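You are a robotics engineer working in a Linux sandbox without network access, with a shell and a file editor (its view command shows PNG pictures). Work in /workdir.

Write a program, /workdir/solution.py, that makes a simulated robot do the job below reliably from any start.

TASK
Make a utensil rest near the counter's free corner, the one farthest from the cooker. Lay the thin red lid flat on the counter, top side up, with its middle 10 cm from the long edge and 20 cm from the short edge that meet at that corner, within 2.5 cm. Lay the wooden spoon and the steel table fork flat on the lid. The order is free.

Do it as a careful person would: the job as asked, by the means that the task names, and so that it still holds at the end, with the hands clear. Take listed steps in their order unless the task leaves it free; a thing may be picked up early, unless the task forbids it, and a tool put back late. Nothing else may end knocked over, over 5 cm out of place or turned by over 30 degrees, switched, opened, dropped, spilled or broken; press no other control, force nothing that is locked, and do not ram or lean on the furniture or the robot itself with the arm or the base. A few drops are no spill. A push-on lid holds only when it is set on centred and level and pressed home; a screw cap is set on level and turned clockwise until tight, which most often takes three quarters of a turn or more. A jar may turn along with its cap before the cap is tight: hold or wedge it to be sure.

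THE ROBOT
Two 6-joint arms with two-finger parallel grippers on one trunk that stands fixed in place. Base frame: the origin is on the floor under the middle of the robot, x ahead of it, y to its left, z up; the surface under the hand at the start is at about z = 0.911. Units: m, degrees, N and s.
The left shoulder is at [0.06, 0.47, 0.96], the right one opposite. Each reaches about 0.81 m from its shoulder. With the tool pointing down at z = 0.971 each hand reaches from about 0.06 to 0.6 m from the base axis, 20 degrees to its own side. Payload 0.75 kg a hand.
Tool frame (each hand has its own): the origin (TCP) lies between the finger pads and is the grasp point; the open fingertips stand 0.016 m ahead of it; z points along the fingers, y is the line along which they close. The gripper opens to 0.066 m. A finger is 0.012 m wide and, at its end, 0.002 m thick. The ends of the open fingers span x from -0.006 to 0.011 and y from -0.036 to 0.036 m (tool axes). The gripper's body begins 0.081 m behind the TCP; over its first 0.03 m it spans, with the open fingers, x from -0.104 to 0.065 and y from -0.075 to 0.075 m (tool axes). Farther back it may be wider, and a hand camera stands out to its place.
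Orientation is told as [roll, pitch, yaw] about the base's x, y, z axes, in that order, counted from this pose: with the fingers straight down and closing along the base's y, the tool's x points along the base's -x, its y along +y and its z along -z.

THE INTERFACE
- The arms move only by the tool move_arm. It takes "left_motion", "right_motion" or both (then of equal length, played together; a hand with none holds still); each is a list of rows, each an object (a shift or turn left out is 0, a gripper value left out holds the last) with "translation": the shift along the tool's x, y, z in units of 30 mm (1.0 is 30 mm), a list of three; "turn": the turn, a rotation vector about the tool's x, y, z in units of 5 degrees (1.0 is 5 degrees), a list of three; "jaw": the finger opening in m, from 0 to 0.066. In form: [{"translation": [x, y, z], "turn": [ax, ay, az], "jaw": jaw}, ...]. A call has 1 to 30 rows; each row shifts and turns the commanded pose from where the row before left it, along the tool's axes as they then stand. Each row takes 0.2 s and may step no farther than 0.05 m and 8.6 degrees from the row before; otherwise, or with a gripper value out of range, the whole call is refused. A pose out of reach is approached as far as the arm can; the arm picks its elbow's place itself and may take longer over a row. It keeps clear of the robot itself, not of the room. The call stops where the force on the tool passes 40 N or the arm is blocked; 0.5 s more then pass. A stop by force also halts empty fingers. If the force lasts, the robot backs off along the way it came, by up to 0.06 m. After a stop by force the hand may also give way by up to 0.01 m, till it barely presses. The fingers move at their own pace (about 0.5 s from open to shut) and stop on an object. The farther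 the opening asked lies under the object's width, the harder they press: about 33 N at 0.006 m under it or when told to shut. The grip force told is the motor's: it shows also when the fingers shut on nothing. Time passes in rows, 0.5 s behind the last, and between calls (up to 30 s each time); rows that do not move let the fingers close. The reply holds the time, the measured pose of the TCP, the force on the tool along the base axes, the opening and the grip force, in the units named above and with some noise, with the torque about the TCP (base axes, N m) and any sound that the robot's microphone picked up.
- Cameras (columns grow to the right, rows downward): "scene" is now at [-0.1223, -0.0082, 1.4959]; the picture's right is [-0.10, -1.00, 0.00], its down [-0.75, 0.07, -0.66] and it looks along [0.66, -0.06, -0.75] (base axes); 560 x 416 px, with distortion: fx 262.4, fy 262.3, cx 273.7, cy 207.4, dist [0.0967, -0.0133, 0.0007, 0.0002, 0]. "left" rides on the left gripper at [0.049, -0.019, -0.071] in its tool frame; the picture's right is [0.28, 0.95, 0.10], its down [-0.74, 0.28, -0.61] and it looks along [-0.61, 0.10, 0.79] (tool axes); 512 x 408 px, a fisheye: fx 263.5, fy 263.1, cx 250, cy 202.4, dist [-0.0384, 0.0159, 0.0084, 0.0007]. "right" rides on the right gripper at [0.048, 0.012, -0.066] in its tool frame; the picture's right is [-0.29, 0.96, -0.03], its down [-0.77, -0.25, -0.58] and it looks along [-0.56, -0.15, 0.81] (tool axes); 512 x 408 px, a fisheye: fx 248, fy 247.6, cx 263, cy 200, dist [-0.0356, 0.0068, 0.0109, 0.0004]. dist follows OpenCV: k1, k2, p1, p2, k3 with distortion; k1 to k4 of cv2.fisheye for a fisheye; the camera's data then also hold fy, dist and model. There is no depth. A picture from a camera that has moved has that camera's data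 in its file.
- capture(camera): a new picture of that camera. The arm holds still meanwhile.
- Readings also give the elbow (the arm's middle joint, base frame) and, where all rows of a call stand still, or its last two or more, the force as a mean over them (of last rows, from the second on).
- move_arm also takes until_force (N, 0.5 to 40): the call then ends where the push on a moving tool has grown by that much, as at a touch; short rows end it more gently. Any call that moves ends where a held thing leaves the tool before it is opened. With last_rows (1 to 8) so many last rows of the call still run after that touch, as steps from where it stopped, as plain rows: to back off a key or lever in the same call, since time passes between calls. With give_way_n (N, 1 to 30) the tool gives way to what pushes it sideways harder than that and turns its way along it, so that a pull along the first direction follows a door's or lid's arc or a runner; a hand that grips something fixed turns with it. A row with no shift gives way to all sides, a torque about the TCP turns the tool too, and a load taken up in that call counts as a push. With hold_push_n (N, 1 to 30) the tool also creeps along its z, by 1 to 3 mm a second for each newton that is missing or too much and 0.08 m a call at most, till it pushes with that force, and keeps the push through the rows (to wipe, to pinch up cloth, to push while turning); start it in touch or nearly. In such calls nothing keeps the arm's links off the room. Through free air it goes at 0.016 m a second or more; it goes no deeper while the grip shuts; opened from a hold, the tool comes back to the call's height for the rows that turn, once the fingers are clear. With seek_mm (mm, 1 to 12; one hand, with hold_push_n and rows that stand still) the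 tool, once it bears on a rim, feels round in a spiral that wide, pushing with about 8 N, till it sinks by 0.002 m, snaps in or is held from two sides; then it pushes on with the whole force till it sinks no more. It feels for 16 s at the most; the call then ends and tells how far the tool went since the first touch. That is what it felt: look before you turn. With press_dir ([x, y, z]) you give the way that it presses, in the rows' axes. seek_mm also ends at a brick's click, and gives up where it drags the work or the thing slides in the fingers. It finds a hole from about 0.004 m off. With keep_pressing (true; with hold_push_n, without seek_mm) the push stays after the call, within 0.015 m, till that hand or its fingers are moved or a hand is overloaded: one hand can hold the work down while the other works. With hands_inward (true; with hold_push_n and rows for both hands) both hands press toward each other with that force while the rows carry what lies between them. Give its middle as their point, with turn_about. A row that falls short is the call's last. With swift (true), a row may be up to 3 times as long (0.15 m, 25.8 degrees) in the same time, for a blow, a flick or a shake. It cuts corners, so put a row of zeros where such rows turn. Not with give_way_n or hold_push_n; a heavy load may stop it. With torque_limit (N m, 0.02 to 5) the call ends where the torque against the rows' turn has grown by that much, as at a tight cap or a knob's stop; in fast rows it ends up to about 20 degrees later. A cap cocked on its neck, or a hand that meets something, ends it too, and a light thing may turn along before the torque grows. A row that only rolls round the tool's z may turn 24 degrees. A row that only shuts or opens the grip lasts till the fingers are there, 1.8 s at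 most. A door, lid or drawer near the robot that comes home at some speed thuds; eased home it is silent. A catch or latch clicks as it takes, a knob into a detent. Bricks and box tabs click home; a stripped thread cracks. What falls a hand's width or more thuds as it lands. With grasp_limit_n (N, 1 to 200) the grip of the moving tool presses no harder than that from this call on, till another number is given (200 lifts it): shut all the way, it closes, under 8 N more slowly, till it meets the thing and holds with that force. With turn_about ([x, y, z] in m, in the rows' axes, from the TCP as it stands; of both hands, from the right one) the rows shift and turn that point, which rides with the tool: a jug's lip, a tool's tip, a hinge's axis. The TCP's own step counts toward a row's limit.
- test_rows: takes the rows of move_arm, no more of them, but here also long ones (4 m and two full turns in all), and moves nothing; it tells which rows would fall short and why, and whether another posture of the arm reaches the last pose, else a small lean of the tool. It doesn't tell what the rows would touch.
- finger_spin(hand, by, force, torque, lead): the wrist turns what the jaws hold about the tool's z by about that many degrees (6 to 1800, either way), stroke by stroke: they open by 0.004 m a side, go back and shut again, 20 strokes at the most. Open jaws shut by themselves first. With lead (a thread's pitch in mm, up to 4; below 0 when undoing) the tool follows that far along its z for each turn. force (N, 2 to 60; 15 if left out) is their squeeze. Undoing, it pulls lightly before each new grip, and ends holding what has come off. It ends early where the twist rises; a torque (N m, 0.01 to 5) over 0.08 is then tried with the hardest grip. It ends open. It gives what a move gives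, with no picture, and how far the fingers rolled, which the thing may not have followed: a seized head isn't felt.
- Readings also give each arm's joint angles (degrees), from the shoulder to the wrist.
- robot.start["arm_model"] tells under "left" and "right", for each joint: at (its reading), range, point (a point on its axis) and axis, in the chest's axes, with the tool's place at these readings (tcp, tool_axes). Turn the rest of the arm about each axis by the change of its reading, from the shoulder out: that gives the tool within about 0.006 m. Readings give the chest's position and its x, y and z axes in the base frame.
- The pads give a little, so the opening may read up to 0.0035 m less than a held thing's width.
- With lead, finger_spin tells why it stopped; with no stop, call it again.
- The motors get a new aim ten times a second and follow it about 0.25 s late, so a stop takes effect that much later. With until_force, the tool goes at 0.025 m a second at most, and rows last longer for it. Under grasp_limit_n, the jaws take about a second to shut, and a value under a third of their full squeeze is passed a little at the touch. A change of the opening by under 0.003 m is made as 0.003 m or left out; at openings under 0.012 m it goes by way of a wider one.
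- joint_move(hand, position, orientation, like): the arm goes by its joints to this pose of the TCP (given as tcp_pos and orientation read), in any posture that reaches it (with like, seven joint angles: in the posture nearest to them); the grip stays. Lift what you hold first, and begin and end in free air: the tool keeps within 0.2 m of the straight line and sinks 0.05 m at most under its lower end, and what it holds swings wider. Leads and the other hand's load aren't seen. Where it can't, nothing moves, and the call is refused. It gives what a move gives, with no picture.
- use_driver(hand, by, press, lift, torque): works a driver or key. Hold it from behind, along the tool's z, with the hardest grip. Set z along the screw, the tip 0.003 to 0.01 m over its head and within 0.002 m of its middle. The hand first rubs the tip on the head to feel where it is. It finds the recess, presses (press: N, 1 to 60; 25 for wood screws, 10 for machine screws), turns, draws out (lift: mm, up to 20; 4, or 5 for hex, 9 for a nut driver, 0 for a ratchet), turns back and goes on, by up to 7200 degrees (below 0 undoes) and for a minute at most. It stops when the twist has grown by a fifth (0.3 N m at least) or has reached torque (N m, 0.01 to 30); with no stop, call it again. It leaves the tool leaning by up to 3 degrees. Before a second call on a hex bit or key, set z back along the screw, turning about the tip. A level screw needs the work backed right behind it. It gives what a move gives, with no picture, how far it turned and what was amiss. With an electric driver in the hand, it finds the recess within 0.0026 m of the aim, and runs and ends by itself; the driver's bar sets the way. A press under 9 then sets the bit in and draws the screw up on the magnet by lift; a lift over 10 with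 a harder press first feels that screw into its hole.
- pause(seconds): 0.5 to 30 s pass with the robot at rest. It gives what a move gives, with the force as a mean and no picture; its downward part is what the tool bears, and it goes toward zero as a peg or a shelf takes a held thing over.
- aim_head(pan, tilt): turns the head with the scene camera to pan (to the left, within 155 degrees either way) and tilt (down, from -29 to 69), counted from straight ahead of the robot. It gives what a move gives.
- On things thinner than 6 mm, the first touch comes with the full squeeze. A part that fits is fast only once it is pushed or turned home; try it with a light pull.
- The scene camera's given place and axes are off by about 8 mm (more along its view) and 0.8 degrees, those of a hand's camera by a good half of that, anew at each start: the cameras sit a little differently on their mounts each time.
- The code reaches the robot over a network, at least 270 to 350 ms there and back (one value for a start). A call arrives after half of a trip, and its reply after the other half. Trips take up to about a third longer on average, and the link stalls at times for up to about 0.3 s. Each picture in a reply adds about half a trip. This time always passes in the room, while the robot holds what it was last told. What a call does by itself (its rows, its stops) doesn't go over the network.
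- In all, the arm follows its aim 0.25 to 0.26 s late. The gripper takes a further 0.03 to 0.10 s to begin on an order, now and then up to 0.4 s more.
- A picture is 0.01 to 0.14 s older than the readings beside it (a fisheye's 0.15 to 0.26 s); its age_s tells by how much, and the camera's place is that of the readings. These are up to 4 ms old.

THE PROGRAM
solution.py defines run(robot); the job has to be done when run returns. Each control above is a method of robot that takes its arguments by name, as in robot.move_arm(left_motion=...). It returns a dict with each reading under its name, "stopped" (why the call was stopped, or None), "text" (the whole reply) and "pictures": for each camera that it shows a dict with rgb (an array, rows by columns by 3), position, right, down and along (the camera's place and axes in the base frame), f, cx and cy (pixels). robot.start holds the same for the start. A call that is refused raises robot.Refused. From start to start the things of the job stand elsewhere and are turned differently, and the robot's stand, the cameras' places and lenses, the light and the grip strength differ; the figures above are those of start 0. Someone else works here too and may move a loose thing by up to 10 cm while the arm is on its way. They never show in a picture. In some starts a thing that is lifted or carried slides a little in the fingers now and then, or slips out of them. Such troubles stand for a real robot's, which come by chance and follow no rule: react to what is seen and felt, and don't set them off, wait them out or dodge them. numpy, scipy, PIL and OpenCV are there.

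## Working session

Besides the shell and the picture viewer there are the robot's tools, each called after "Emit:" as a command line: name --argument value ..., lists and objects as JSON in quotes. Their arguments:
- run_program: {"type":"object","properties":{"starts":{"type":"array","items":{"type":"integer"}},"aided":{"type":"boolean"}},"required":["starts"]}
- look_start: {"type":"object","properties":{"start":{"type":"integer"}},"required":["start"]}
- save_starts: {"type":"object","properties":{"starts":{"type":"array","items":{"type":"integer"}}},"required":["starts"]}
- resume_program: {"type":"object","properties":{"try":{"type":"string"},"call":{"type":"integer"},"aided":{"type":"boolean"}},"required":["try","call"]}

Start 0 reads:
clock: 0.0
left_tcp_pos: [0.2626, 0.1246, 1.0867]
left_orientation: [0.7, 0.3, 0.0]
left_force: [0.4, 0.1, -0.1]
left_torque: [-0.04, -0.03, -0.03]
left_finger_gap: 0.0661
left_gripper_force: 0.1
left_joint angles: [59.6, 9.0, 0.0, 73.4, 0.0, 98.3, 59.6]
left_elbow: [0.113, 0.379, 1.2471]
right_tcp_pos: [0.3169, -0.1586, 1.0862]
right_orientation: [-0.6, 0.5, 0.0]
right_force: [1.3, 0.7, 0.3]
right_torque: [-0.04, 0.03, 0.0]
right_finger_gap: 0.0661
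right_gripper_force: 0.0
right_joint angles: [50.5, 9.7, 0.0, 72.6, 0.0, 98.6, 50.4]
right_elbow: [0.1299, -0.3861, 1.2461]
chest position: [-0.0001, -0.0, 0.9601]
chest axes: [[1.0, 0.0, 0.0], [0.0, 1.0, 0.0], [0.0, 0.0, 1.0]]
head pan, tilt: [-5.5, 48.8]
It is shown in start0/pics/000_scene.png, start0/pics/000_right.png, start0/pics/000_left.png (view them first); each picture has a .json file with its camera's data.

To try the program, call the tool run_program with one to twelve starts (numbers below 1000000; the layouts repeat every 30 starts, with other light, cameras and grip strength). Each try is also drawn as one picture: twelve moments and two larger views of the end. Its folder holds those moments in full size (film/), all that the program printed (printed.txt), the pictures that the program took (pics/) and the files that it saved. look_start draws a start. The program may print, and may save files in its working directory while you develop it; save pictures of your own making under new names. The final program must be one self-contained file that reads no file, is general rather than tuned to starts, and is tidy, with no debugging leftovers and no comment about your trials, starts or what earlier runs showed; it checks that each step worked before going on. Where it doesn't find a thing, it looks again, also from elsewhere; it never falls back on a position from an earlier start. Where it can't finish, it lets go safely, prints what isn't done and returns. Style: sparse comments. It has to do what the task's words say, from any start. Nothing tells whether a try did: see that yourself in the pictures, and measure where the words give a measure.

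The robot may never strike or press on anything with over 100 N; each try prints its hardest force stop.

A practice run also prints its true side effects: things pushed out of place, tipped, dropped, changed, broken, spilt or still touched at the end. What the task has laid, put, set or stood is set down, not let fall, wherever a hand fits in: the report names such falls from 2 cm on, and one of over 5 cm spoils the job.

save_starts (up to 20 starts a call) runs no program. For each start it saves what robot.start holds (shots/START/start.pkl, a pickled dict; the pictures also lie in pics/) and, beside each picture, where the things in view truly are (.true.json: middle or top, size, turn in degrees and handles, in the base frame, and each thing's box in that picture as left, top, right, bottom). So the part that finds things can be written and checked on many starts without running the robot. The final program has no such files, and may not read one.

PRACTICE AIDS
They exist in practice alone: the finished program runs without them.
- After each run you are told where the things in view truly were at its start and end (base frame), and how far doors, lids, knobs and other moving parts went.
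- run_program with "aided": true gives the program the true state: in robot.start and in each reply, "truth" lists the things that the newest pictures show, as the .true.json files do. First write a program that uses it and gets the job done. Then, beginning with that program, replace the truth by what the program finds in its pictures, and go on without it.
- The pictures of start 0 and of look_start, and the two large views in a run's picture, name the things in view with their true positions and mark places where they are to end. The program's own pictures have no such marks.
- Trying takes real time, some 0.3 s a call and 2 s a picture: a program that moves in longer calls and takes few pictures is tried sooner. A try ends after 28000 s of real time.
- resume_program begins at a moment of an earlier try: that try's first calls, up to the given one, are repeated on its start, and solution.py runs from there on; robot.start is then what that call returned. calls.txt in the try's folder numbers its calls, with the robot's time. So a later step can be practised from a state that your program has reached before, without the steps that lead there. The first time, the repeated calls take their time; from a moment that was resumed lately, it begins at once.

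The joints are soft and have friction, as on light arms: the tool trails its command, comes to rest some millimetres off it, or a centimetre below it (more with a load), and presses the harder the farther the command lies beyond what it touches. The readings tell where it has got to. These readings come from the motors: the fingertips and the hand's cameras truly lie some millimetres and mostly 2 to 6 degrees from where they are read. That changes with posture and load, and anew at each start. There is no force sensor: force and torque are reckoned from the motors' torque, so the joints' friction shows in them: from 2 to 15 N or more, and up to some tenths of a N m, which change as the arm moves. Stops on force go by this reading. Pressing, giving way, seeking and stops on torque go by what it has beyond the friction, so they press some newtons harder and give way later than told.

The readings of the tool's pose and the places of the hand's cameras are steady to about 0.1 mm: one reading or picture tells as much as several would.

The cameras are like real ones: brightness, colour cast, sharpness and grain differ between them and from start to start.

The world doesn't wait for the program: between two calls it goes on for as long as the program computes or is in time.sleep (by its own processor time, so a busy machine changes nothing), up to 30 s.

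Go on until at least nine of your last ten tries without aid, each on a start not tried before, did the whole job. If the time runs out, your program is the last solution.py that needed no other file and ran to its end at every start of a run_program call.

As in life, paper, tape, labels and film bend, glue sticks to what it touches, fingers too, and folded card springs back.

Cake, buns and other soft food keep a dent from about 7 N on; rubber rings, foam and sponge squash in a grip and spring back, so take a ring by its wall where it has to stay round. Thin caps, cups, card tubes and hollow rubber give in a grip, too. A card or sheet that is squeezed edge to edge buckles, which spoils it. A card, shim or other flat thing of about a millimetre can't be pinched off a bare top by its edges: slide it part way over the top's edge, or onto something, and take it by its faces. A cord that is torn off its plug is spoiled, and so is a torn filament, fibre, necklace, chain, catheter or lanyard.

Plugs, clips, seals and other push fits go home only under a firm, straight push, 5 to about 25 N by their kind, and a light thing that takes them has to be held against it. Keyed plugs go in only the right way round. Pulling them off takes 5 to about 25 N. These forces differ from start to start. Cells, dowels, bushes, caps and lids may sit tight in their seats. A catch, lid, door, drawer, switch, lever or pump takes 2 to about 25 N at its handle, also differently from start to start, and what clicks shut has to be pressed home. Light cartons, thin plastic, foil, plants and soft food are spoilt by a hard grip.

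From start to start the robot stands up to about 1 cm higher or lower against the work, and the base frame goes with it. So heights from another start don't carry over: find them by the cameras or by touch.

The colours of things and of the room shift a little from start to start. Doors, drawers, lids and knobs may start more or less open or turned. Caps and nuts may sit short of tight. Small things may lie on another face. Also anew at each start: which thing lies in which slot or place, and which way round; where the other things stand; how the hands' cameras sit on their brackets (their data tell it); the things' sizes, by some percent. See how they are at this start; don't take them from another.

```bash
cd /workdir; ls -laR . | head -50; cat start0/pics/*.json; nproc; free -g; python3 -c "import numpy, scipy, cv2, PIL, sys; print(sys.version, numpy.__version__, scipy.__version__, cv2.__version__)"; pip list 2>/dev/null
```

```text
.:
total 16
drwxr-xr-x  4 agent agent 4096 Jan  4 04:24 .
drwxr-xr-x 22 root  root  4096 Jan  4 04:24 ..
drwxr-xr-x  2 agent agent 4096 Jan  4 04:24 pics
drwxr-xr-x  3 agent agent 4096 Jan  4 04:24 start0

./pics:
total 8
drwxr-xr-x 2 agent agent 4096 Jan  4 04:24 .
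drwxr-xr-x 4 agent agent 4096 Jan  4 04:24 ..

./start0:
total 12
drwxr-xr-x 3 agent agent 4096 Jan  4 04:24 .
drwxr-xr-x 4 agent agent 4096 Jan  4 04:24 ..
drwxr-xr-x 2 agent agent 4096 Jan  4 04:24 pics

./start0/pics:
total 928
drwxr-xr-x 2 agent agent   4096 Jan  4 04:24 .
drwxr-xr-x 3 agent agent   4096 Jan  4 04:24 ..
-rw-r--r-- 1 agent agent    275 Jan  1  1970 000_left.json
-rw-r--r-- 1 agent agent 268627 Jan  1  1970 000_left.png
-rw-r--r-- 1 agent agent    275 Jan  1  1970 000_right.json
-rw-r--r-- 1 agent agent 287017 Jan  1  1970 000_right.png
-rw-r--r-- 1 agent agent    279 Jan  1  1970 000_scene.json
-rw-r--r-- 1 agent agent 365333 Jan  1  1970 000_scene.png
{"position": [0.2144, 0.1046, 1.1586], "right": [-0.2857, 0.9544, -0.0865], "down": [0.7442, 0.2778, 0.6075], "along": [0.6039, 0.1091, -0.7897], "f": 263.5, "cx": 250.0, "cy": 202.4, "fy": 263.1, "dist": [-0.0384, 0.0159, 0.0084, 0.0007], "model": "fisheye", "age_s": 0.239}{"position": [0.2692, -0.1449, 1.1523], "right": [0.2873, 0.9578, 0.0126], "down": [0.7789, -0.2413, 0.579], "along": [0.5575, -0.1566, -0.8152], "f": 248.0, "cx": 263.0, "cy": 200.0, "fy": 247.6, "dist": [-0.0356, 0.0068, 0.0109, 0.0004], "model": "fisheye", "age_s": 0.232}{"position": [-0.1223, -0.0082, 1.4959], "right": [-0.0962, -0.9954, 0.0], "down": [-0.7484, 0.0723, -0.6593], "along": [0.6562, -0.0634, -0.7519], "f": 262.4, "cx": 273.7, "cy": 207.4, "fy": 262.3, "dist": [0.0967, -0.0133, 0.0007, 0.0002, 0], "model": "radial", "age_s": 0.046}2
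               total        used        free      shared  buff/cache   available
Mem:               3           0           3           0           0           3
Swap:              0           0           0
3.13.15 (main, Aug  5 2026, 12:25:43) [GCC 15.3.0] 2.3.5 1.16.1 4.12.0
```

View /workdir/start0/pics/000_scene.png

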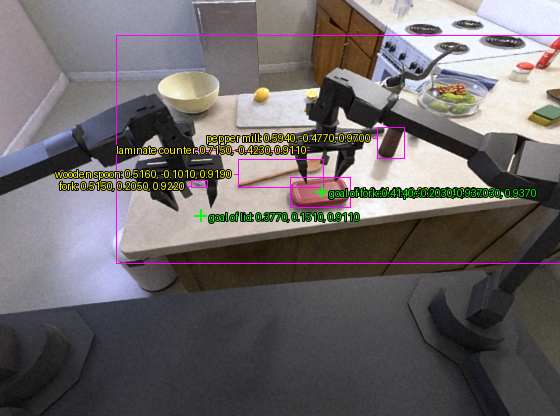

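View /workdir/start0/pics/000_right.png

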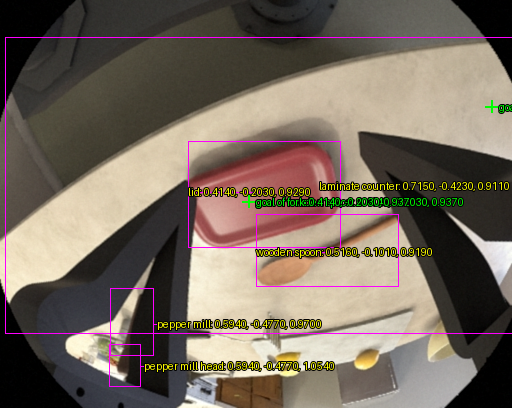

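View /workdir/start0/pics/000_left.png

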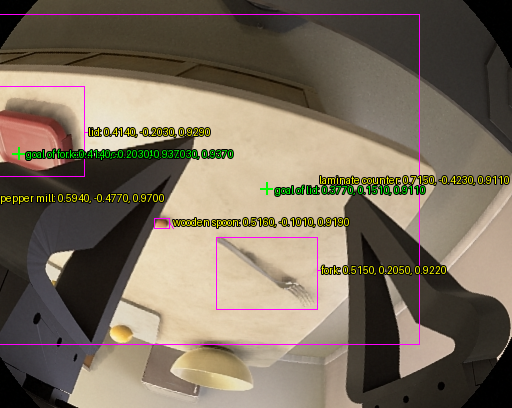

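Emit:
save_starts --starts '[0,1,2,3,4,5,6,7,8,9,10,11,12,13,14,15,16,17,18,19]'

```text
shots/0: start.pkl, pics/000_scene.true.json, pics/000_right.true.json, pics/000_left.true.json
shots/1: start.pkl, pics/000_scene.true.json, pics/000_right.true.json, pics/000_left.true.json
start 2: the simulator could not run this start; take another
shots/3: start.pkl, pics/000_scene.true.json, pics/000_right.true.json, pics/000_left.true.json
shots/4: start.pkl, pics/000_scene.true.json, pics/000_right.true.json, pics/000_left.true.json
shots/5: start.pkl, pics/000_scene.true.json, pics/000_right.true.json, pics/000_left.true.json
shots/6: start.pkl, pics/000_scene.true.json, pics/000_right.true.json, pics/000_left.true.json
shots/7: start.pkl, pics/000_scene.true.json, pics/000_right.true.json, pics/000_left.true.json
shots/8: start.pkl, pics/000_scene.true.json, pics/000_right.true.json, pics/000_left.true.json
shots/9: start.pkl, pics/000_scene.true.json, pics/000_right.true.json, pics/000_left.true.json
shots/10: start.pkl, pics/000_scene.true.json, pics/000_right.true.json, pics/000_left.true.json
shots/11: start.pkl, pics/000_scene.true.json, pics/000_right.true.json, pics/000_left.true.json
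shots/12: start.pkl, pics/000_scene.true.json, pics/000_right.true.json, pics/000_left.true.json
shots/13: start.pkl, pics/000_scene.true.json, pics/000_right.true.json, pics/000_left.true.json
shots/14: start.pkl, pics/000_scene.true.json, pics/000_right.true.json, pics/000_left.true.json
shots/15: start.pkl, pics/000_scene.true.json, pics/000_right.true.json, pics/000_left.true.json
shots/16: start.pkl, pics/000_scene.true.json, pics/000_right.true.json, pics/000_left.true.json
shots/17: start.pkl, pics/000_scene.true.json, pics/000_right.true.json, pics/000_left.true.json
shots/18: start.pkl, pics/000_scene.true.json, pics/000_right.true.json, pics/000_left.true.json
shots/19: start.pkl, pics/000_scene.true.json, pics/000_right.true.json, pics/000_left.true.json
```

Emit:
look_start --start 1

```text
clock: 0.0
left_tcp_pos: [0.3169, 0.159, 1.0798]
left_orientation: [0.6, 0.4, 0.0]
left_force: [-0.5, 0.3, -0.7]
left_torque: [0.02, 0.03, 0.0]
left_finger_gap: 0.0659
left_gripper_force: 0.1
left_joint angles: [50.5, 9.4, 0.0, 74.3, 0.0, 97.1, 50.4]
left_elbow: [0.129, 0.387, 1.2461]
right_tcp_pos: [0.2785, -0.0817, 1.0792]
right_orientation: [-0.7, 0.4, 0.0]
right_force: [0.0, -0.5, 0.7]
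right_torque: [-0.02, 0.06, -0.01]
right_finger_gap: 0.0659
right_gripper_force: 0.1
right_joint angles: [60.6, 18.9, 0.0, 60.7, 0.0, 101.2, 60.6]
right_elbow: [0.1351, -0.3361, 1.225]
chest position: [-0.0001, 0.0001, 0.9599]
chest axes: [[1.0, -0.0001, 0.0], [0.0001, 1.0, 0.0], [0.0, 0.0, 1.0]]
head pan, tilt: [-5.8, 49.5]
pictures: runs/002_start1/pics/000_scene.png, runs/002_start1/pics/000_right.png, runs/002_start1/pics/000_left.png
```

Emit:
save_starts --starts '[20,21,22,23,24,25,26,27,28,29,32,30,31,33,34,35,36,37,38,39]'

```text
shots/20: start.pkl, pics/000_scene.true.json, pics/000_right.true.json, pics/000_left.true.json
shots/21: start.pkl, pics/000_scene.true.json, pics/000_right.true.json, pics/000_left.true.json
shots/22: start.pkl, pics/000_scene.true.json, pics/000_right.true.json, pics/000_left.true.json
shots/23: start.pkl, pics/000_scene.true.json, pics/000_right.true.json, pics/000_left.true.json
shots/24: start.pkl, pics/000_scene.true.json, pics/000_right.true.json, pics/000_left.true.json
shots/25: start.pkl, pics/000_scene.true.json, pics/000_right.true.json, pics/000_left.true.json
shots/26: start.pkl, pics/000_scene.true.json, pics/000_right.true.json, pics/000_left.true.json
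shots/27: start.pkl, pics/000_scene.true.json, pics/000_right.true.json, pics/000_left.true.json
shots/28: start.pkl, pics/000_scene.true.json, pics/000_right.true.json, pics/000_left.true.json
shots/29: start.pkl, pics/000_scene.true.json, pics/000_right.true.json, pics/000_left.true.json
shots/32: start.pkl, pics/000_scene.true.json, pics/000_right.true.json, pics/000_left.true.json
shots/30: start.pkl, pics/000_scene.true.json, pics/000_right.true.json, pics/000_left.true.json
shots/31: start.pkl, pics/000_scene.true.json, pics/000_right.true.json, pics/000_left.true.json
shots/33: start.pkl, pics/000_scene.true.json, pics/000_right.true.json, pics/000_left.true.json
shots/34: start.pkl, pics/000_scene.true.json, pics/000_right.true.json, pics/000_left.true.json
shots/35: start.pkl, pics/000_scene.true.json, pics/000_right.true.json, pics/000_left.true.json
shots/36: start.pkl, pics/000_scene.true.json, pics/000_right.true.json, pics/000_left.true.json
shots/37: start.pkl, pics/000_scene.true.json, pics/000_right.true.json, pics/000_left.true.json
shots/38: start.pkl, pics/000_scene.true.json, pics/000_right.true.json, pics/000_left.true.json
shots/39: start.pkl, pics/000_scene.true.json, pics/000_right.true.json, pics/000_left.true.json
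```

```bash
cd /workdir; ls shots/0 shots/0/pics; cat shots/0/pics/*.true.json; python3 -c "
import pickle
d=pickle.load(open('shots/0/start.pkl','rb'))
for k,v in d.items():
    if k=='pictures':
        for c,p in v.items(): print(c,{a:(b if a!='rgb' else b.shape) for a,b in p.items()})
    else: print(k,repr(v))
"
```

```text
shots/0:
pics
start.pkl

shots/0/pics:
000_left.json
000_left.png
000_left.true.json
000_right.json
000_right.png
000_right.true.json
000_scene.json
000_scene.png
000_scene.true.json
{"time_s": 0.0, "things": [{"name": "lid", "centre": [0.414, -0.203, 0.929], "size": [0.17, 0.098, 0.017], "yaw": -86.0, "tilt": 0, "foot_top_z": [0.921, 0.938], "box": [-15, 86, 84, 176]}, {"name": "laminate counter", "top": [0.715, -0.423, 0.911], "size": [1.56, 0.74], "yaw": -85.0, "box": [-38, 14, 419, 344]}, {"name": "wooden spoon", "centre": [0.516, -0.101, 0.919], "size": [0.299, 0.048, 0.016], "yaw": -74.0, "tilt": 0, "foot_top_z": [0.911, 0.927], "handles": [[0.5, -0.044, 0.917]], "box": [154, 218, 169, 228]}, {"name": "fork", "centre": [0.515, 0.205, 0.922], "size": [0.199, 0.026, 0.022], "yaw": 66.0, "tilt": 0, "foot_top_z": [0.911, 0.933], "handles": [[0.504, 0.179, 0.918]], "box": [216, 237, 317, 309]}, {"name": "pepper mill head", "centre": [0.594, -0.477, 1.054], "handles": [[0.594, -0.477, 1.053]], "moves": "turns", "axis": [0.0, 0.0, -1.0], "pivot": [0.594, -0.477, 1.05], "now": 0.0, "shut_open": [0.0, 360.0]}, {"name": "pepper mill", "centre": [0.594, -0.477, 0.97], "size": [0.056, 0.056, 0.119], "yaw": -69.0, "tilt": 0, "foot_top_z": [0.911, 1.03], "box": [-48, 171, -23, 220]}]}{"time_s": 0.0, "things": [{"name": "lid", "centre": [0.414, -0.203, 0.929], "size": [0.17, 0.098, 0.017], "yaw": -86.0, "tilt": 0, "foot_top_z": [0.921, 0.938], "box": [188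, 141, 340, 247]}, {"name": "laminate counter", "top": [0.715, -0.423, 0.911], "size": [1.56, 0.74], "yaw": -85.0, "box": [5, 37, 521, 333]}, {"name": "wooden spoon", "centre": [0.516, -0.101, 0.919], "size": [0.299, 0.048, 0.016], "yaw": -74.0, "tilt": 0, "foot_top_z": [0.911, 0.927], "handles": [[0.5, -0.044, 0.917]], "box": [256, 214, 398, 286]}, {"name": "fork", "centre": [0.515, 0.205, 0.922], "size": [0.199, 0.026, 0.022], "yaw": 66.0, "tilt": 0, "foot_top_z": [0.911, 0.933], "handles": [[0.504, 0.179, 0.918]]}, {"name": "pepper mill head", "centre": [0.594, -0.477, 1.054], "handles": [[0.594, -0.477, 1.053]], "moves": "turns", "axis": [0.0, 0.0, -1.0], "pivot": [0.594, -0.477, 1.05], "now": 0.0, "shut_open": [0.0, 360.0], "box": [109, 344, 140, 386]}, {"name": "pepper mill", "centre": [0.594, -0.477, 0.97], "size": [0.056, 0.056, 0.119], "yaw": -69.0, "tilt": 0, "foot_top_z": [0.911, 1.03], "box": [110, 288, 153, 355]}]}{"time_s": 0.0, "things": [{"name": "lid", "centre": [0.414, -0.203, 0.929], "size": [0.17, 0.098, 0.017], "yaw": -86.0, "tilt": 0, "foot_top_z": [0.921, 0.938], "box": [290, 177, 350, 207]}, {"name": "laminate counter", "top": [0.715, -0.423, 0.911], "size": [1.56, 0.74], "yaw": -85.0, "box": [116, 35, 573, 263]}, {"name": "wooden spoon", "centre": [0.516, -0.101, 0.919], "size": [0.299, 0.048, 0.016], "yaw": -74.0, "tilt": 0, "foot_top_z": [0.911, 0.927], "handles": [[0.5, -0.044, 0.917]], "box": [238, 159, 323, 187]}, {"name": "fork", "centre": [0.515, 0.205, 0.922], "size": [0.199, 0.026, 0.022], "yaw": 66.0, "tilt": 0, "foot_top_z": [0.911, 0.933], "handles": [[0.504, 0.179, 0.918]], "box": [191, 180, 207, 187]}, {"name": "pepper mill head", "centre": [0.594, -0.477, 1.054], "handles": [[0.594, -0.477, 1.053]], "moves": "turns", "axis": [0.0,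 0.0, -1.0], "pivot": [0.594, -0.477, 1.05], "now": 0.0, "shut_open": [0.0, 360.0]}, {"name": "pepper mill", "centre": [0.594, -0.477, 0.97], "size": [0.056, 0.056, 0.119], "yaw": -69.0, "tilt": 0, "foot_top_z": [0.911, 1.03], "box": [377, 127, 404, 158]}]}stopped None
text 'clock: 0.0\nleft_tcp_pos: [0.2626, 0.1246, 1.0867]\nleft_orientation: [0.7, 0.3, 0.0]\nleft_force: [0.4, 0.1, -0.1]\nleft_torque: [-0.04, -0.03, -0.03]\nleft_finger_gap: 0.0661\nleft_gripper_force: 0.1\nleft_joint angles: [59.6, 9.0, 0.0, 73.4, 0.0, 98.3, 59.6]\nleft_elbow: [0.113, 0.379, 1.2471]\nright_tcp_pos: [0.3169, -0.1586, 1.0862]\nright_orientation: [-0.6, 0.5, 0.0]\nright_force: [1.3, 0.7, 0.3]\nright_torque: [-0.04, 0.03, 0.0]\nright_finger_gap: 0.0661\nright_gripper_force: 0.0\nright_joint angles: [50.5, 9.7, 0.0, 72.6, 0.0, 98.6, 50.4]\nright_elbow: [0.1299, -0.3861, 1.2461]\nchest position: [-0.0001, -0.0, 0.9601]\nchest axes: [[1.0, 0.0, 0.0], [0.0, 1.0, 0.0], [0.0, 0.0, 1.0]]\nhead pan, tilt: [-5.5, 48.8]'
clock 0.0
left_tcp_pos [0.2626, 0.1246, 1.0867]
left_orientation [0.7, 0.3, 0.0]
left_force [0.4, 0.1, -0.1]
left_torque [-0.04, -0.03, -0.03]
left_finger_gap 0.0661
left_gripper_force 0.1
left_joint angles [59.6, 9.0, 0.0, 73.4, 0.0, 98.3, 59.6]
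left_elbow [0.113, 0.379, 1.2471]
right_tcp_pos [0.3169, -0.1586, 1.0862]
right_orientation [-0.6, 0.5, 0.0]
right_force [1.3, 0.7, 0.3]
right_torque [-0.04, 0.03, 0.0]
right_finger_gap 0.0661
right_gripper_force 0.0
right_joint angles [50.5, 9.7, 0.0, 72.6, 0.0, 98.6, 50.4]
right_elbow [0.1299, -0.3861, 1.2461]
chest position [-0.0001, -0.0, 0.9601]
chest axes [[1.0, 0.0, 0.0], [0.0, 1.0, 0.0], [0.0, 0.0, 1.0]]
head pan, tilt [-5.5, 48.8]
scene {'position': array([-0.1223, -0.0082,  1.4959]), 'right': array([-0.0962, -0.9954,  0.    ]), 'down': array([-0.7484,  0.0723, -0.6593]), 'along': array([ 0.6562, -0.0634, -0.7519]), 'f': 262.4, 'cx': 273.7, 'cy': 207.4, 'fy': 262.3, 'dist': array([ 0.0967, -0.0133,  0.0007,  0.0002,  0.    ]), 'model': 'radial', 'age_s': 0.046, 'rgb': (416, 560, 3)}
right {'position': array([ 0.2692, -0.1449,  1.1523]), 'right': array([0.2873, 0.9578, 0.0126]), 'down': array([ 0.7789, -0.2413,  0.579 ]), 'along': array([ 0.5575, -0.1566, -0.8152]), 'f': 248.0, 'cx': 263.0, 'cy': 200.0, 'fy': 247.6, 'dist': array([-0.0356,  0.0068,  0.0109,  0.0004]), 'model': 'fisheye', 'age_s': 0.232, 'rgb': (408, 512, 3)}
left {'position': array([0.2144, 0.1046, 1.1586]), 'right': array([-0.2857,  0.9544, -0.0865]), 'down': array([0.7442, 0.2778, 0.6075]), 'along': array([ 0.6039,  0.1091, -0.7897]), 'f': 263.5, 'cx': 250.0, 'cy': 202.4, 'fy': 263.1, 'dist': array([-0.0384,  0.0159,  0.0084,  0.0007]), 'model': 'fisheye', 'age_s': 0.239, 'rgb': (408, 512, 3)}
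arm_model {'left': {'at': [59.63, 9.0, 0.0, 73.43, -0.04, 98.33, 59.59], 'range': [[-175.0, 175.0], [-104.0, 70.0], [0.0, 0.0], [2.0, 178.0], [-175.0, 175.0], [-105.0, 126.0], [-175.0, 175.0]], 'point': [[0.06, 0.47, -0.0481], [0.06, 0.47, 0.0], [0.06, 0.47, 0.0], [0.1135, 0.3787, 0.287], [0.2137, 0.2077, 0.3133], [0.2639, 0.1222, 0.3265], [0.2632, 0.1234, 0.2217]], 'axis': [[0.0, 0.0, -1.0], [0.8627, 0.5056, 0.0], [0.0, 0.0, 0.0], [0.8627, 0.5056, 0.0], [-0.5013, 0.8552, -0.1316], [0.8627, 0.5057, 0.0008], [0.0061, -0.0119, 0.9999]], 'slides': [False, False, False, False, False, False, False], 'tcp': [0.2627, 0.1246, 0.1267], 'tool_axes': [[-1.0, -0.0003, 0.0053], [-0.0002, 0.9999, 0.0119], [-0.0053, 0.0119, -0.9999]]}, 'right': {'at': [50.49, 9.72, 0.0, 72.55, -0.02, 98.55, 50.44], 'range': [[-175.0, 175.0], [-104.0, 70.0], [0.0, 0.0], [2.0, 178.0], [-175.0, 175.0], [-105.0, 126.0], [-175.0, 175.0]], 'point': [[0.06, -0.47, -0.048], [0.06, -0.47, 0.0], [0.06, -0.47, 0.0], [0.1295, -0.3856, 0.2856], [0.2556, -0.2327, 0.3126], [0.3187, -0.1563, 0.326], [0.3177, -0.1575, 0.2213]], 'axis': [[0.0, 0.0, 1.0], [-0.7716, 0.6362, 0.0], [0.0, 0.0, 0.0], [-0.7716, 0.6362, 0.0], [0.6304, 0.7645, 0.1346], [-0.7715, 0.6362, -0.0003], [-0.0089, -0.0113, -0.9999]], 'slides': [False, False, False, False, False, False, False], 'tcp': [0.317, -0.1585, 0.1263], 'tool_axes': [[-1.0, -0.0001, 0.0081], [-0.0002, 0.9999, -0.0113], [-0.0081, -0.0113, -0.9999]]}}
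```

```bash
cd /workdir; cat > summ.py <<'E'
import json,glob,pickle,numpy as np,os
for s in sorted(int(x) for x in os.listdir('shots')):
    f=f'shots/{s}/pics/000_scene.true.json'
    if not os.path.exists(f): continue
    T={}
    for c in ['left','right','scene']:
        for t in json.load(open(f'shots/{s}/pics/000_{c}.true.json'))['things']: T[t['name']]=t
    d=pickle.load(open(f'shots/{s}/start.pkl','rb'))
    c=T['laminate counter']; y=np.radians(c['yaw']); u=np.array([np.cos(y),np.sin(y)]); v=np.array([-u[1],u[0]])
    cs=[np.array(c['top'][:2])+a*u*c['size'][0]/2+b*v*c['size'][1]/2 for a in(-1,1) for b in(-1,1)]
    print(s,'counter',c['top'],c['size'],c['yaw'],[tuple(np.round(k,3).tolist()) for k in cs if k[1]>0], d['head pan, tilt'])
    for n,t in T.items():
        if n in('laminate counter','pepper mill head'): continue
        print('    ',n,t.get('centre'),t.get('size'),t.get('yaw'),t.get('tilt'),t.get('foot_top_z'),t.get('handles',''))
E
python3 summ.py
```

```text
0 counter [0.715, -0.423, 0.911] [1.56, 0.74] -85.0 [(0.278, 0.322), (1.016, 0.386)] [-5.5, 48.8]
     lid [0.414, -0.203, 0.929] [0.17, 0.098, 0.017] -86.0 0 [0.921, 0.938] 
     wooden spoon [0.516, -0.101, 0.919] [0.299, 0.048, 0.016] -74.0 0 [0.911, 0.927] [[0.5, -0.044, 0.917]]
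     fork [0.515, 0.205, 0.922] [0.199, 0.026, 0.022] 66.0 0 [0.911, 0.933] [[0.504, 0.179, 0.918]]
     pepper mill [0.594, -0.477, 0.97] [0.056, 0.056, 0.119] -69.0 0 [0.911, 1.03] Traceback (most recent call last):
  File "/workdir/summ.py", line 9, in <module>
    c=T['laminate counter']; y=np.radians(c['yaw']); u=np.array([np.cos(y),np.sin(y)]); v=np.array([-u[1],u[0]])
      ~^^^^^^^^^^^^^^^^^^^^
KeyError: 'laminate counter'
```

```bash
cd /workdir; cat > mont.py <<'E'
import sys,cv2,numpy as np,pickle
def montage(ims,cols,out,labels=None,scale=1):
    h=max(i.shape[0] for i in ims); w=max(i.shape[1] for i in ims)
    rows=(len(ims)+cols-1)//cols
    M=np.zeros((rows*h,cols*w,3),np.uint8)
    for k,i in enumerate(ims):
        i=i.copy()
        if labels: cv2.putText(i,str(labels[k]),(4,16),0,0.55,(0,255,255),2)
        M[k//cols*h:k//cols*h+i.shape[0],k%cols*w:k%cols*w+i.shape[1]]=i
    if scale!=1: M=cv2.resize(M,None,fx=scale,fy=scale,interpolation=cv2.INTER_AREA if scale<1 else cv2.INTER_CUBIC)
    cv2.imwrite(out,M)
if __name__=='__main__':
    cam=sys.argv[1]; S=[int(x) for x in sys.argv[3:]]
    ims=[pickle.load(open(f'shots/{s}/start.pkl','rb'))['pictures'][cam]['rgb'][...,::-1] for s in S]
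    montage(ims,3,sys.argv[2],S)
E
mkdir -p v; python3 mont.py scene v/a.png 0 1 3 4 5 6 7 8 9
```

```text
(no output)
```

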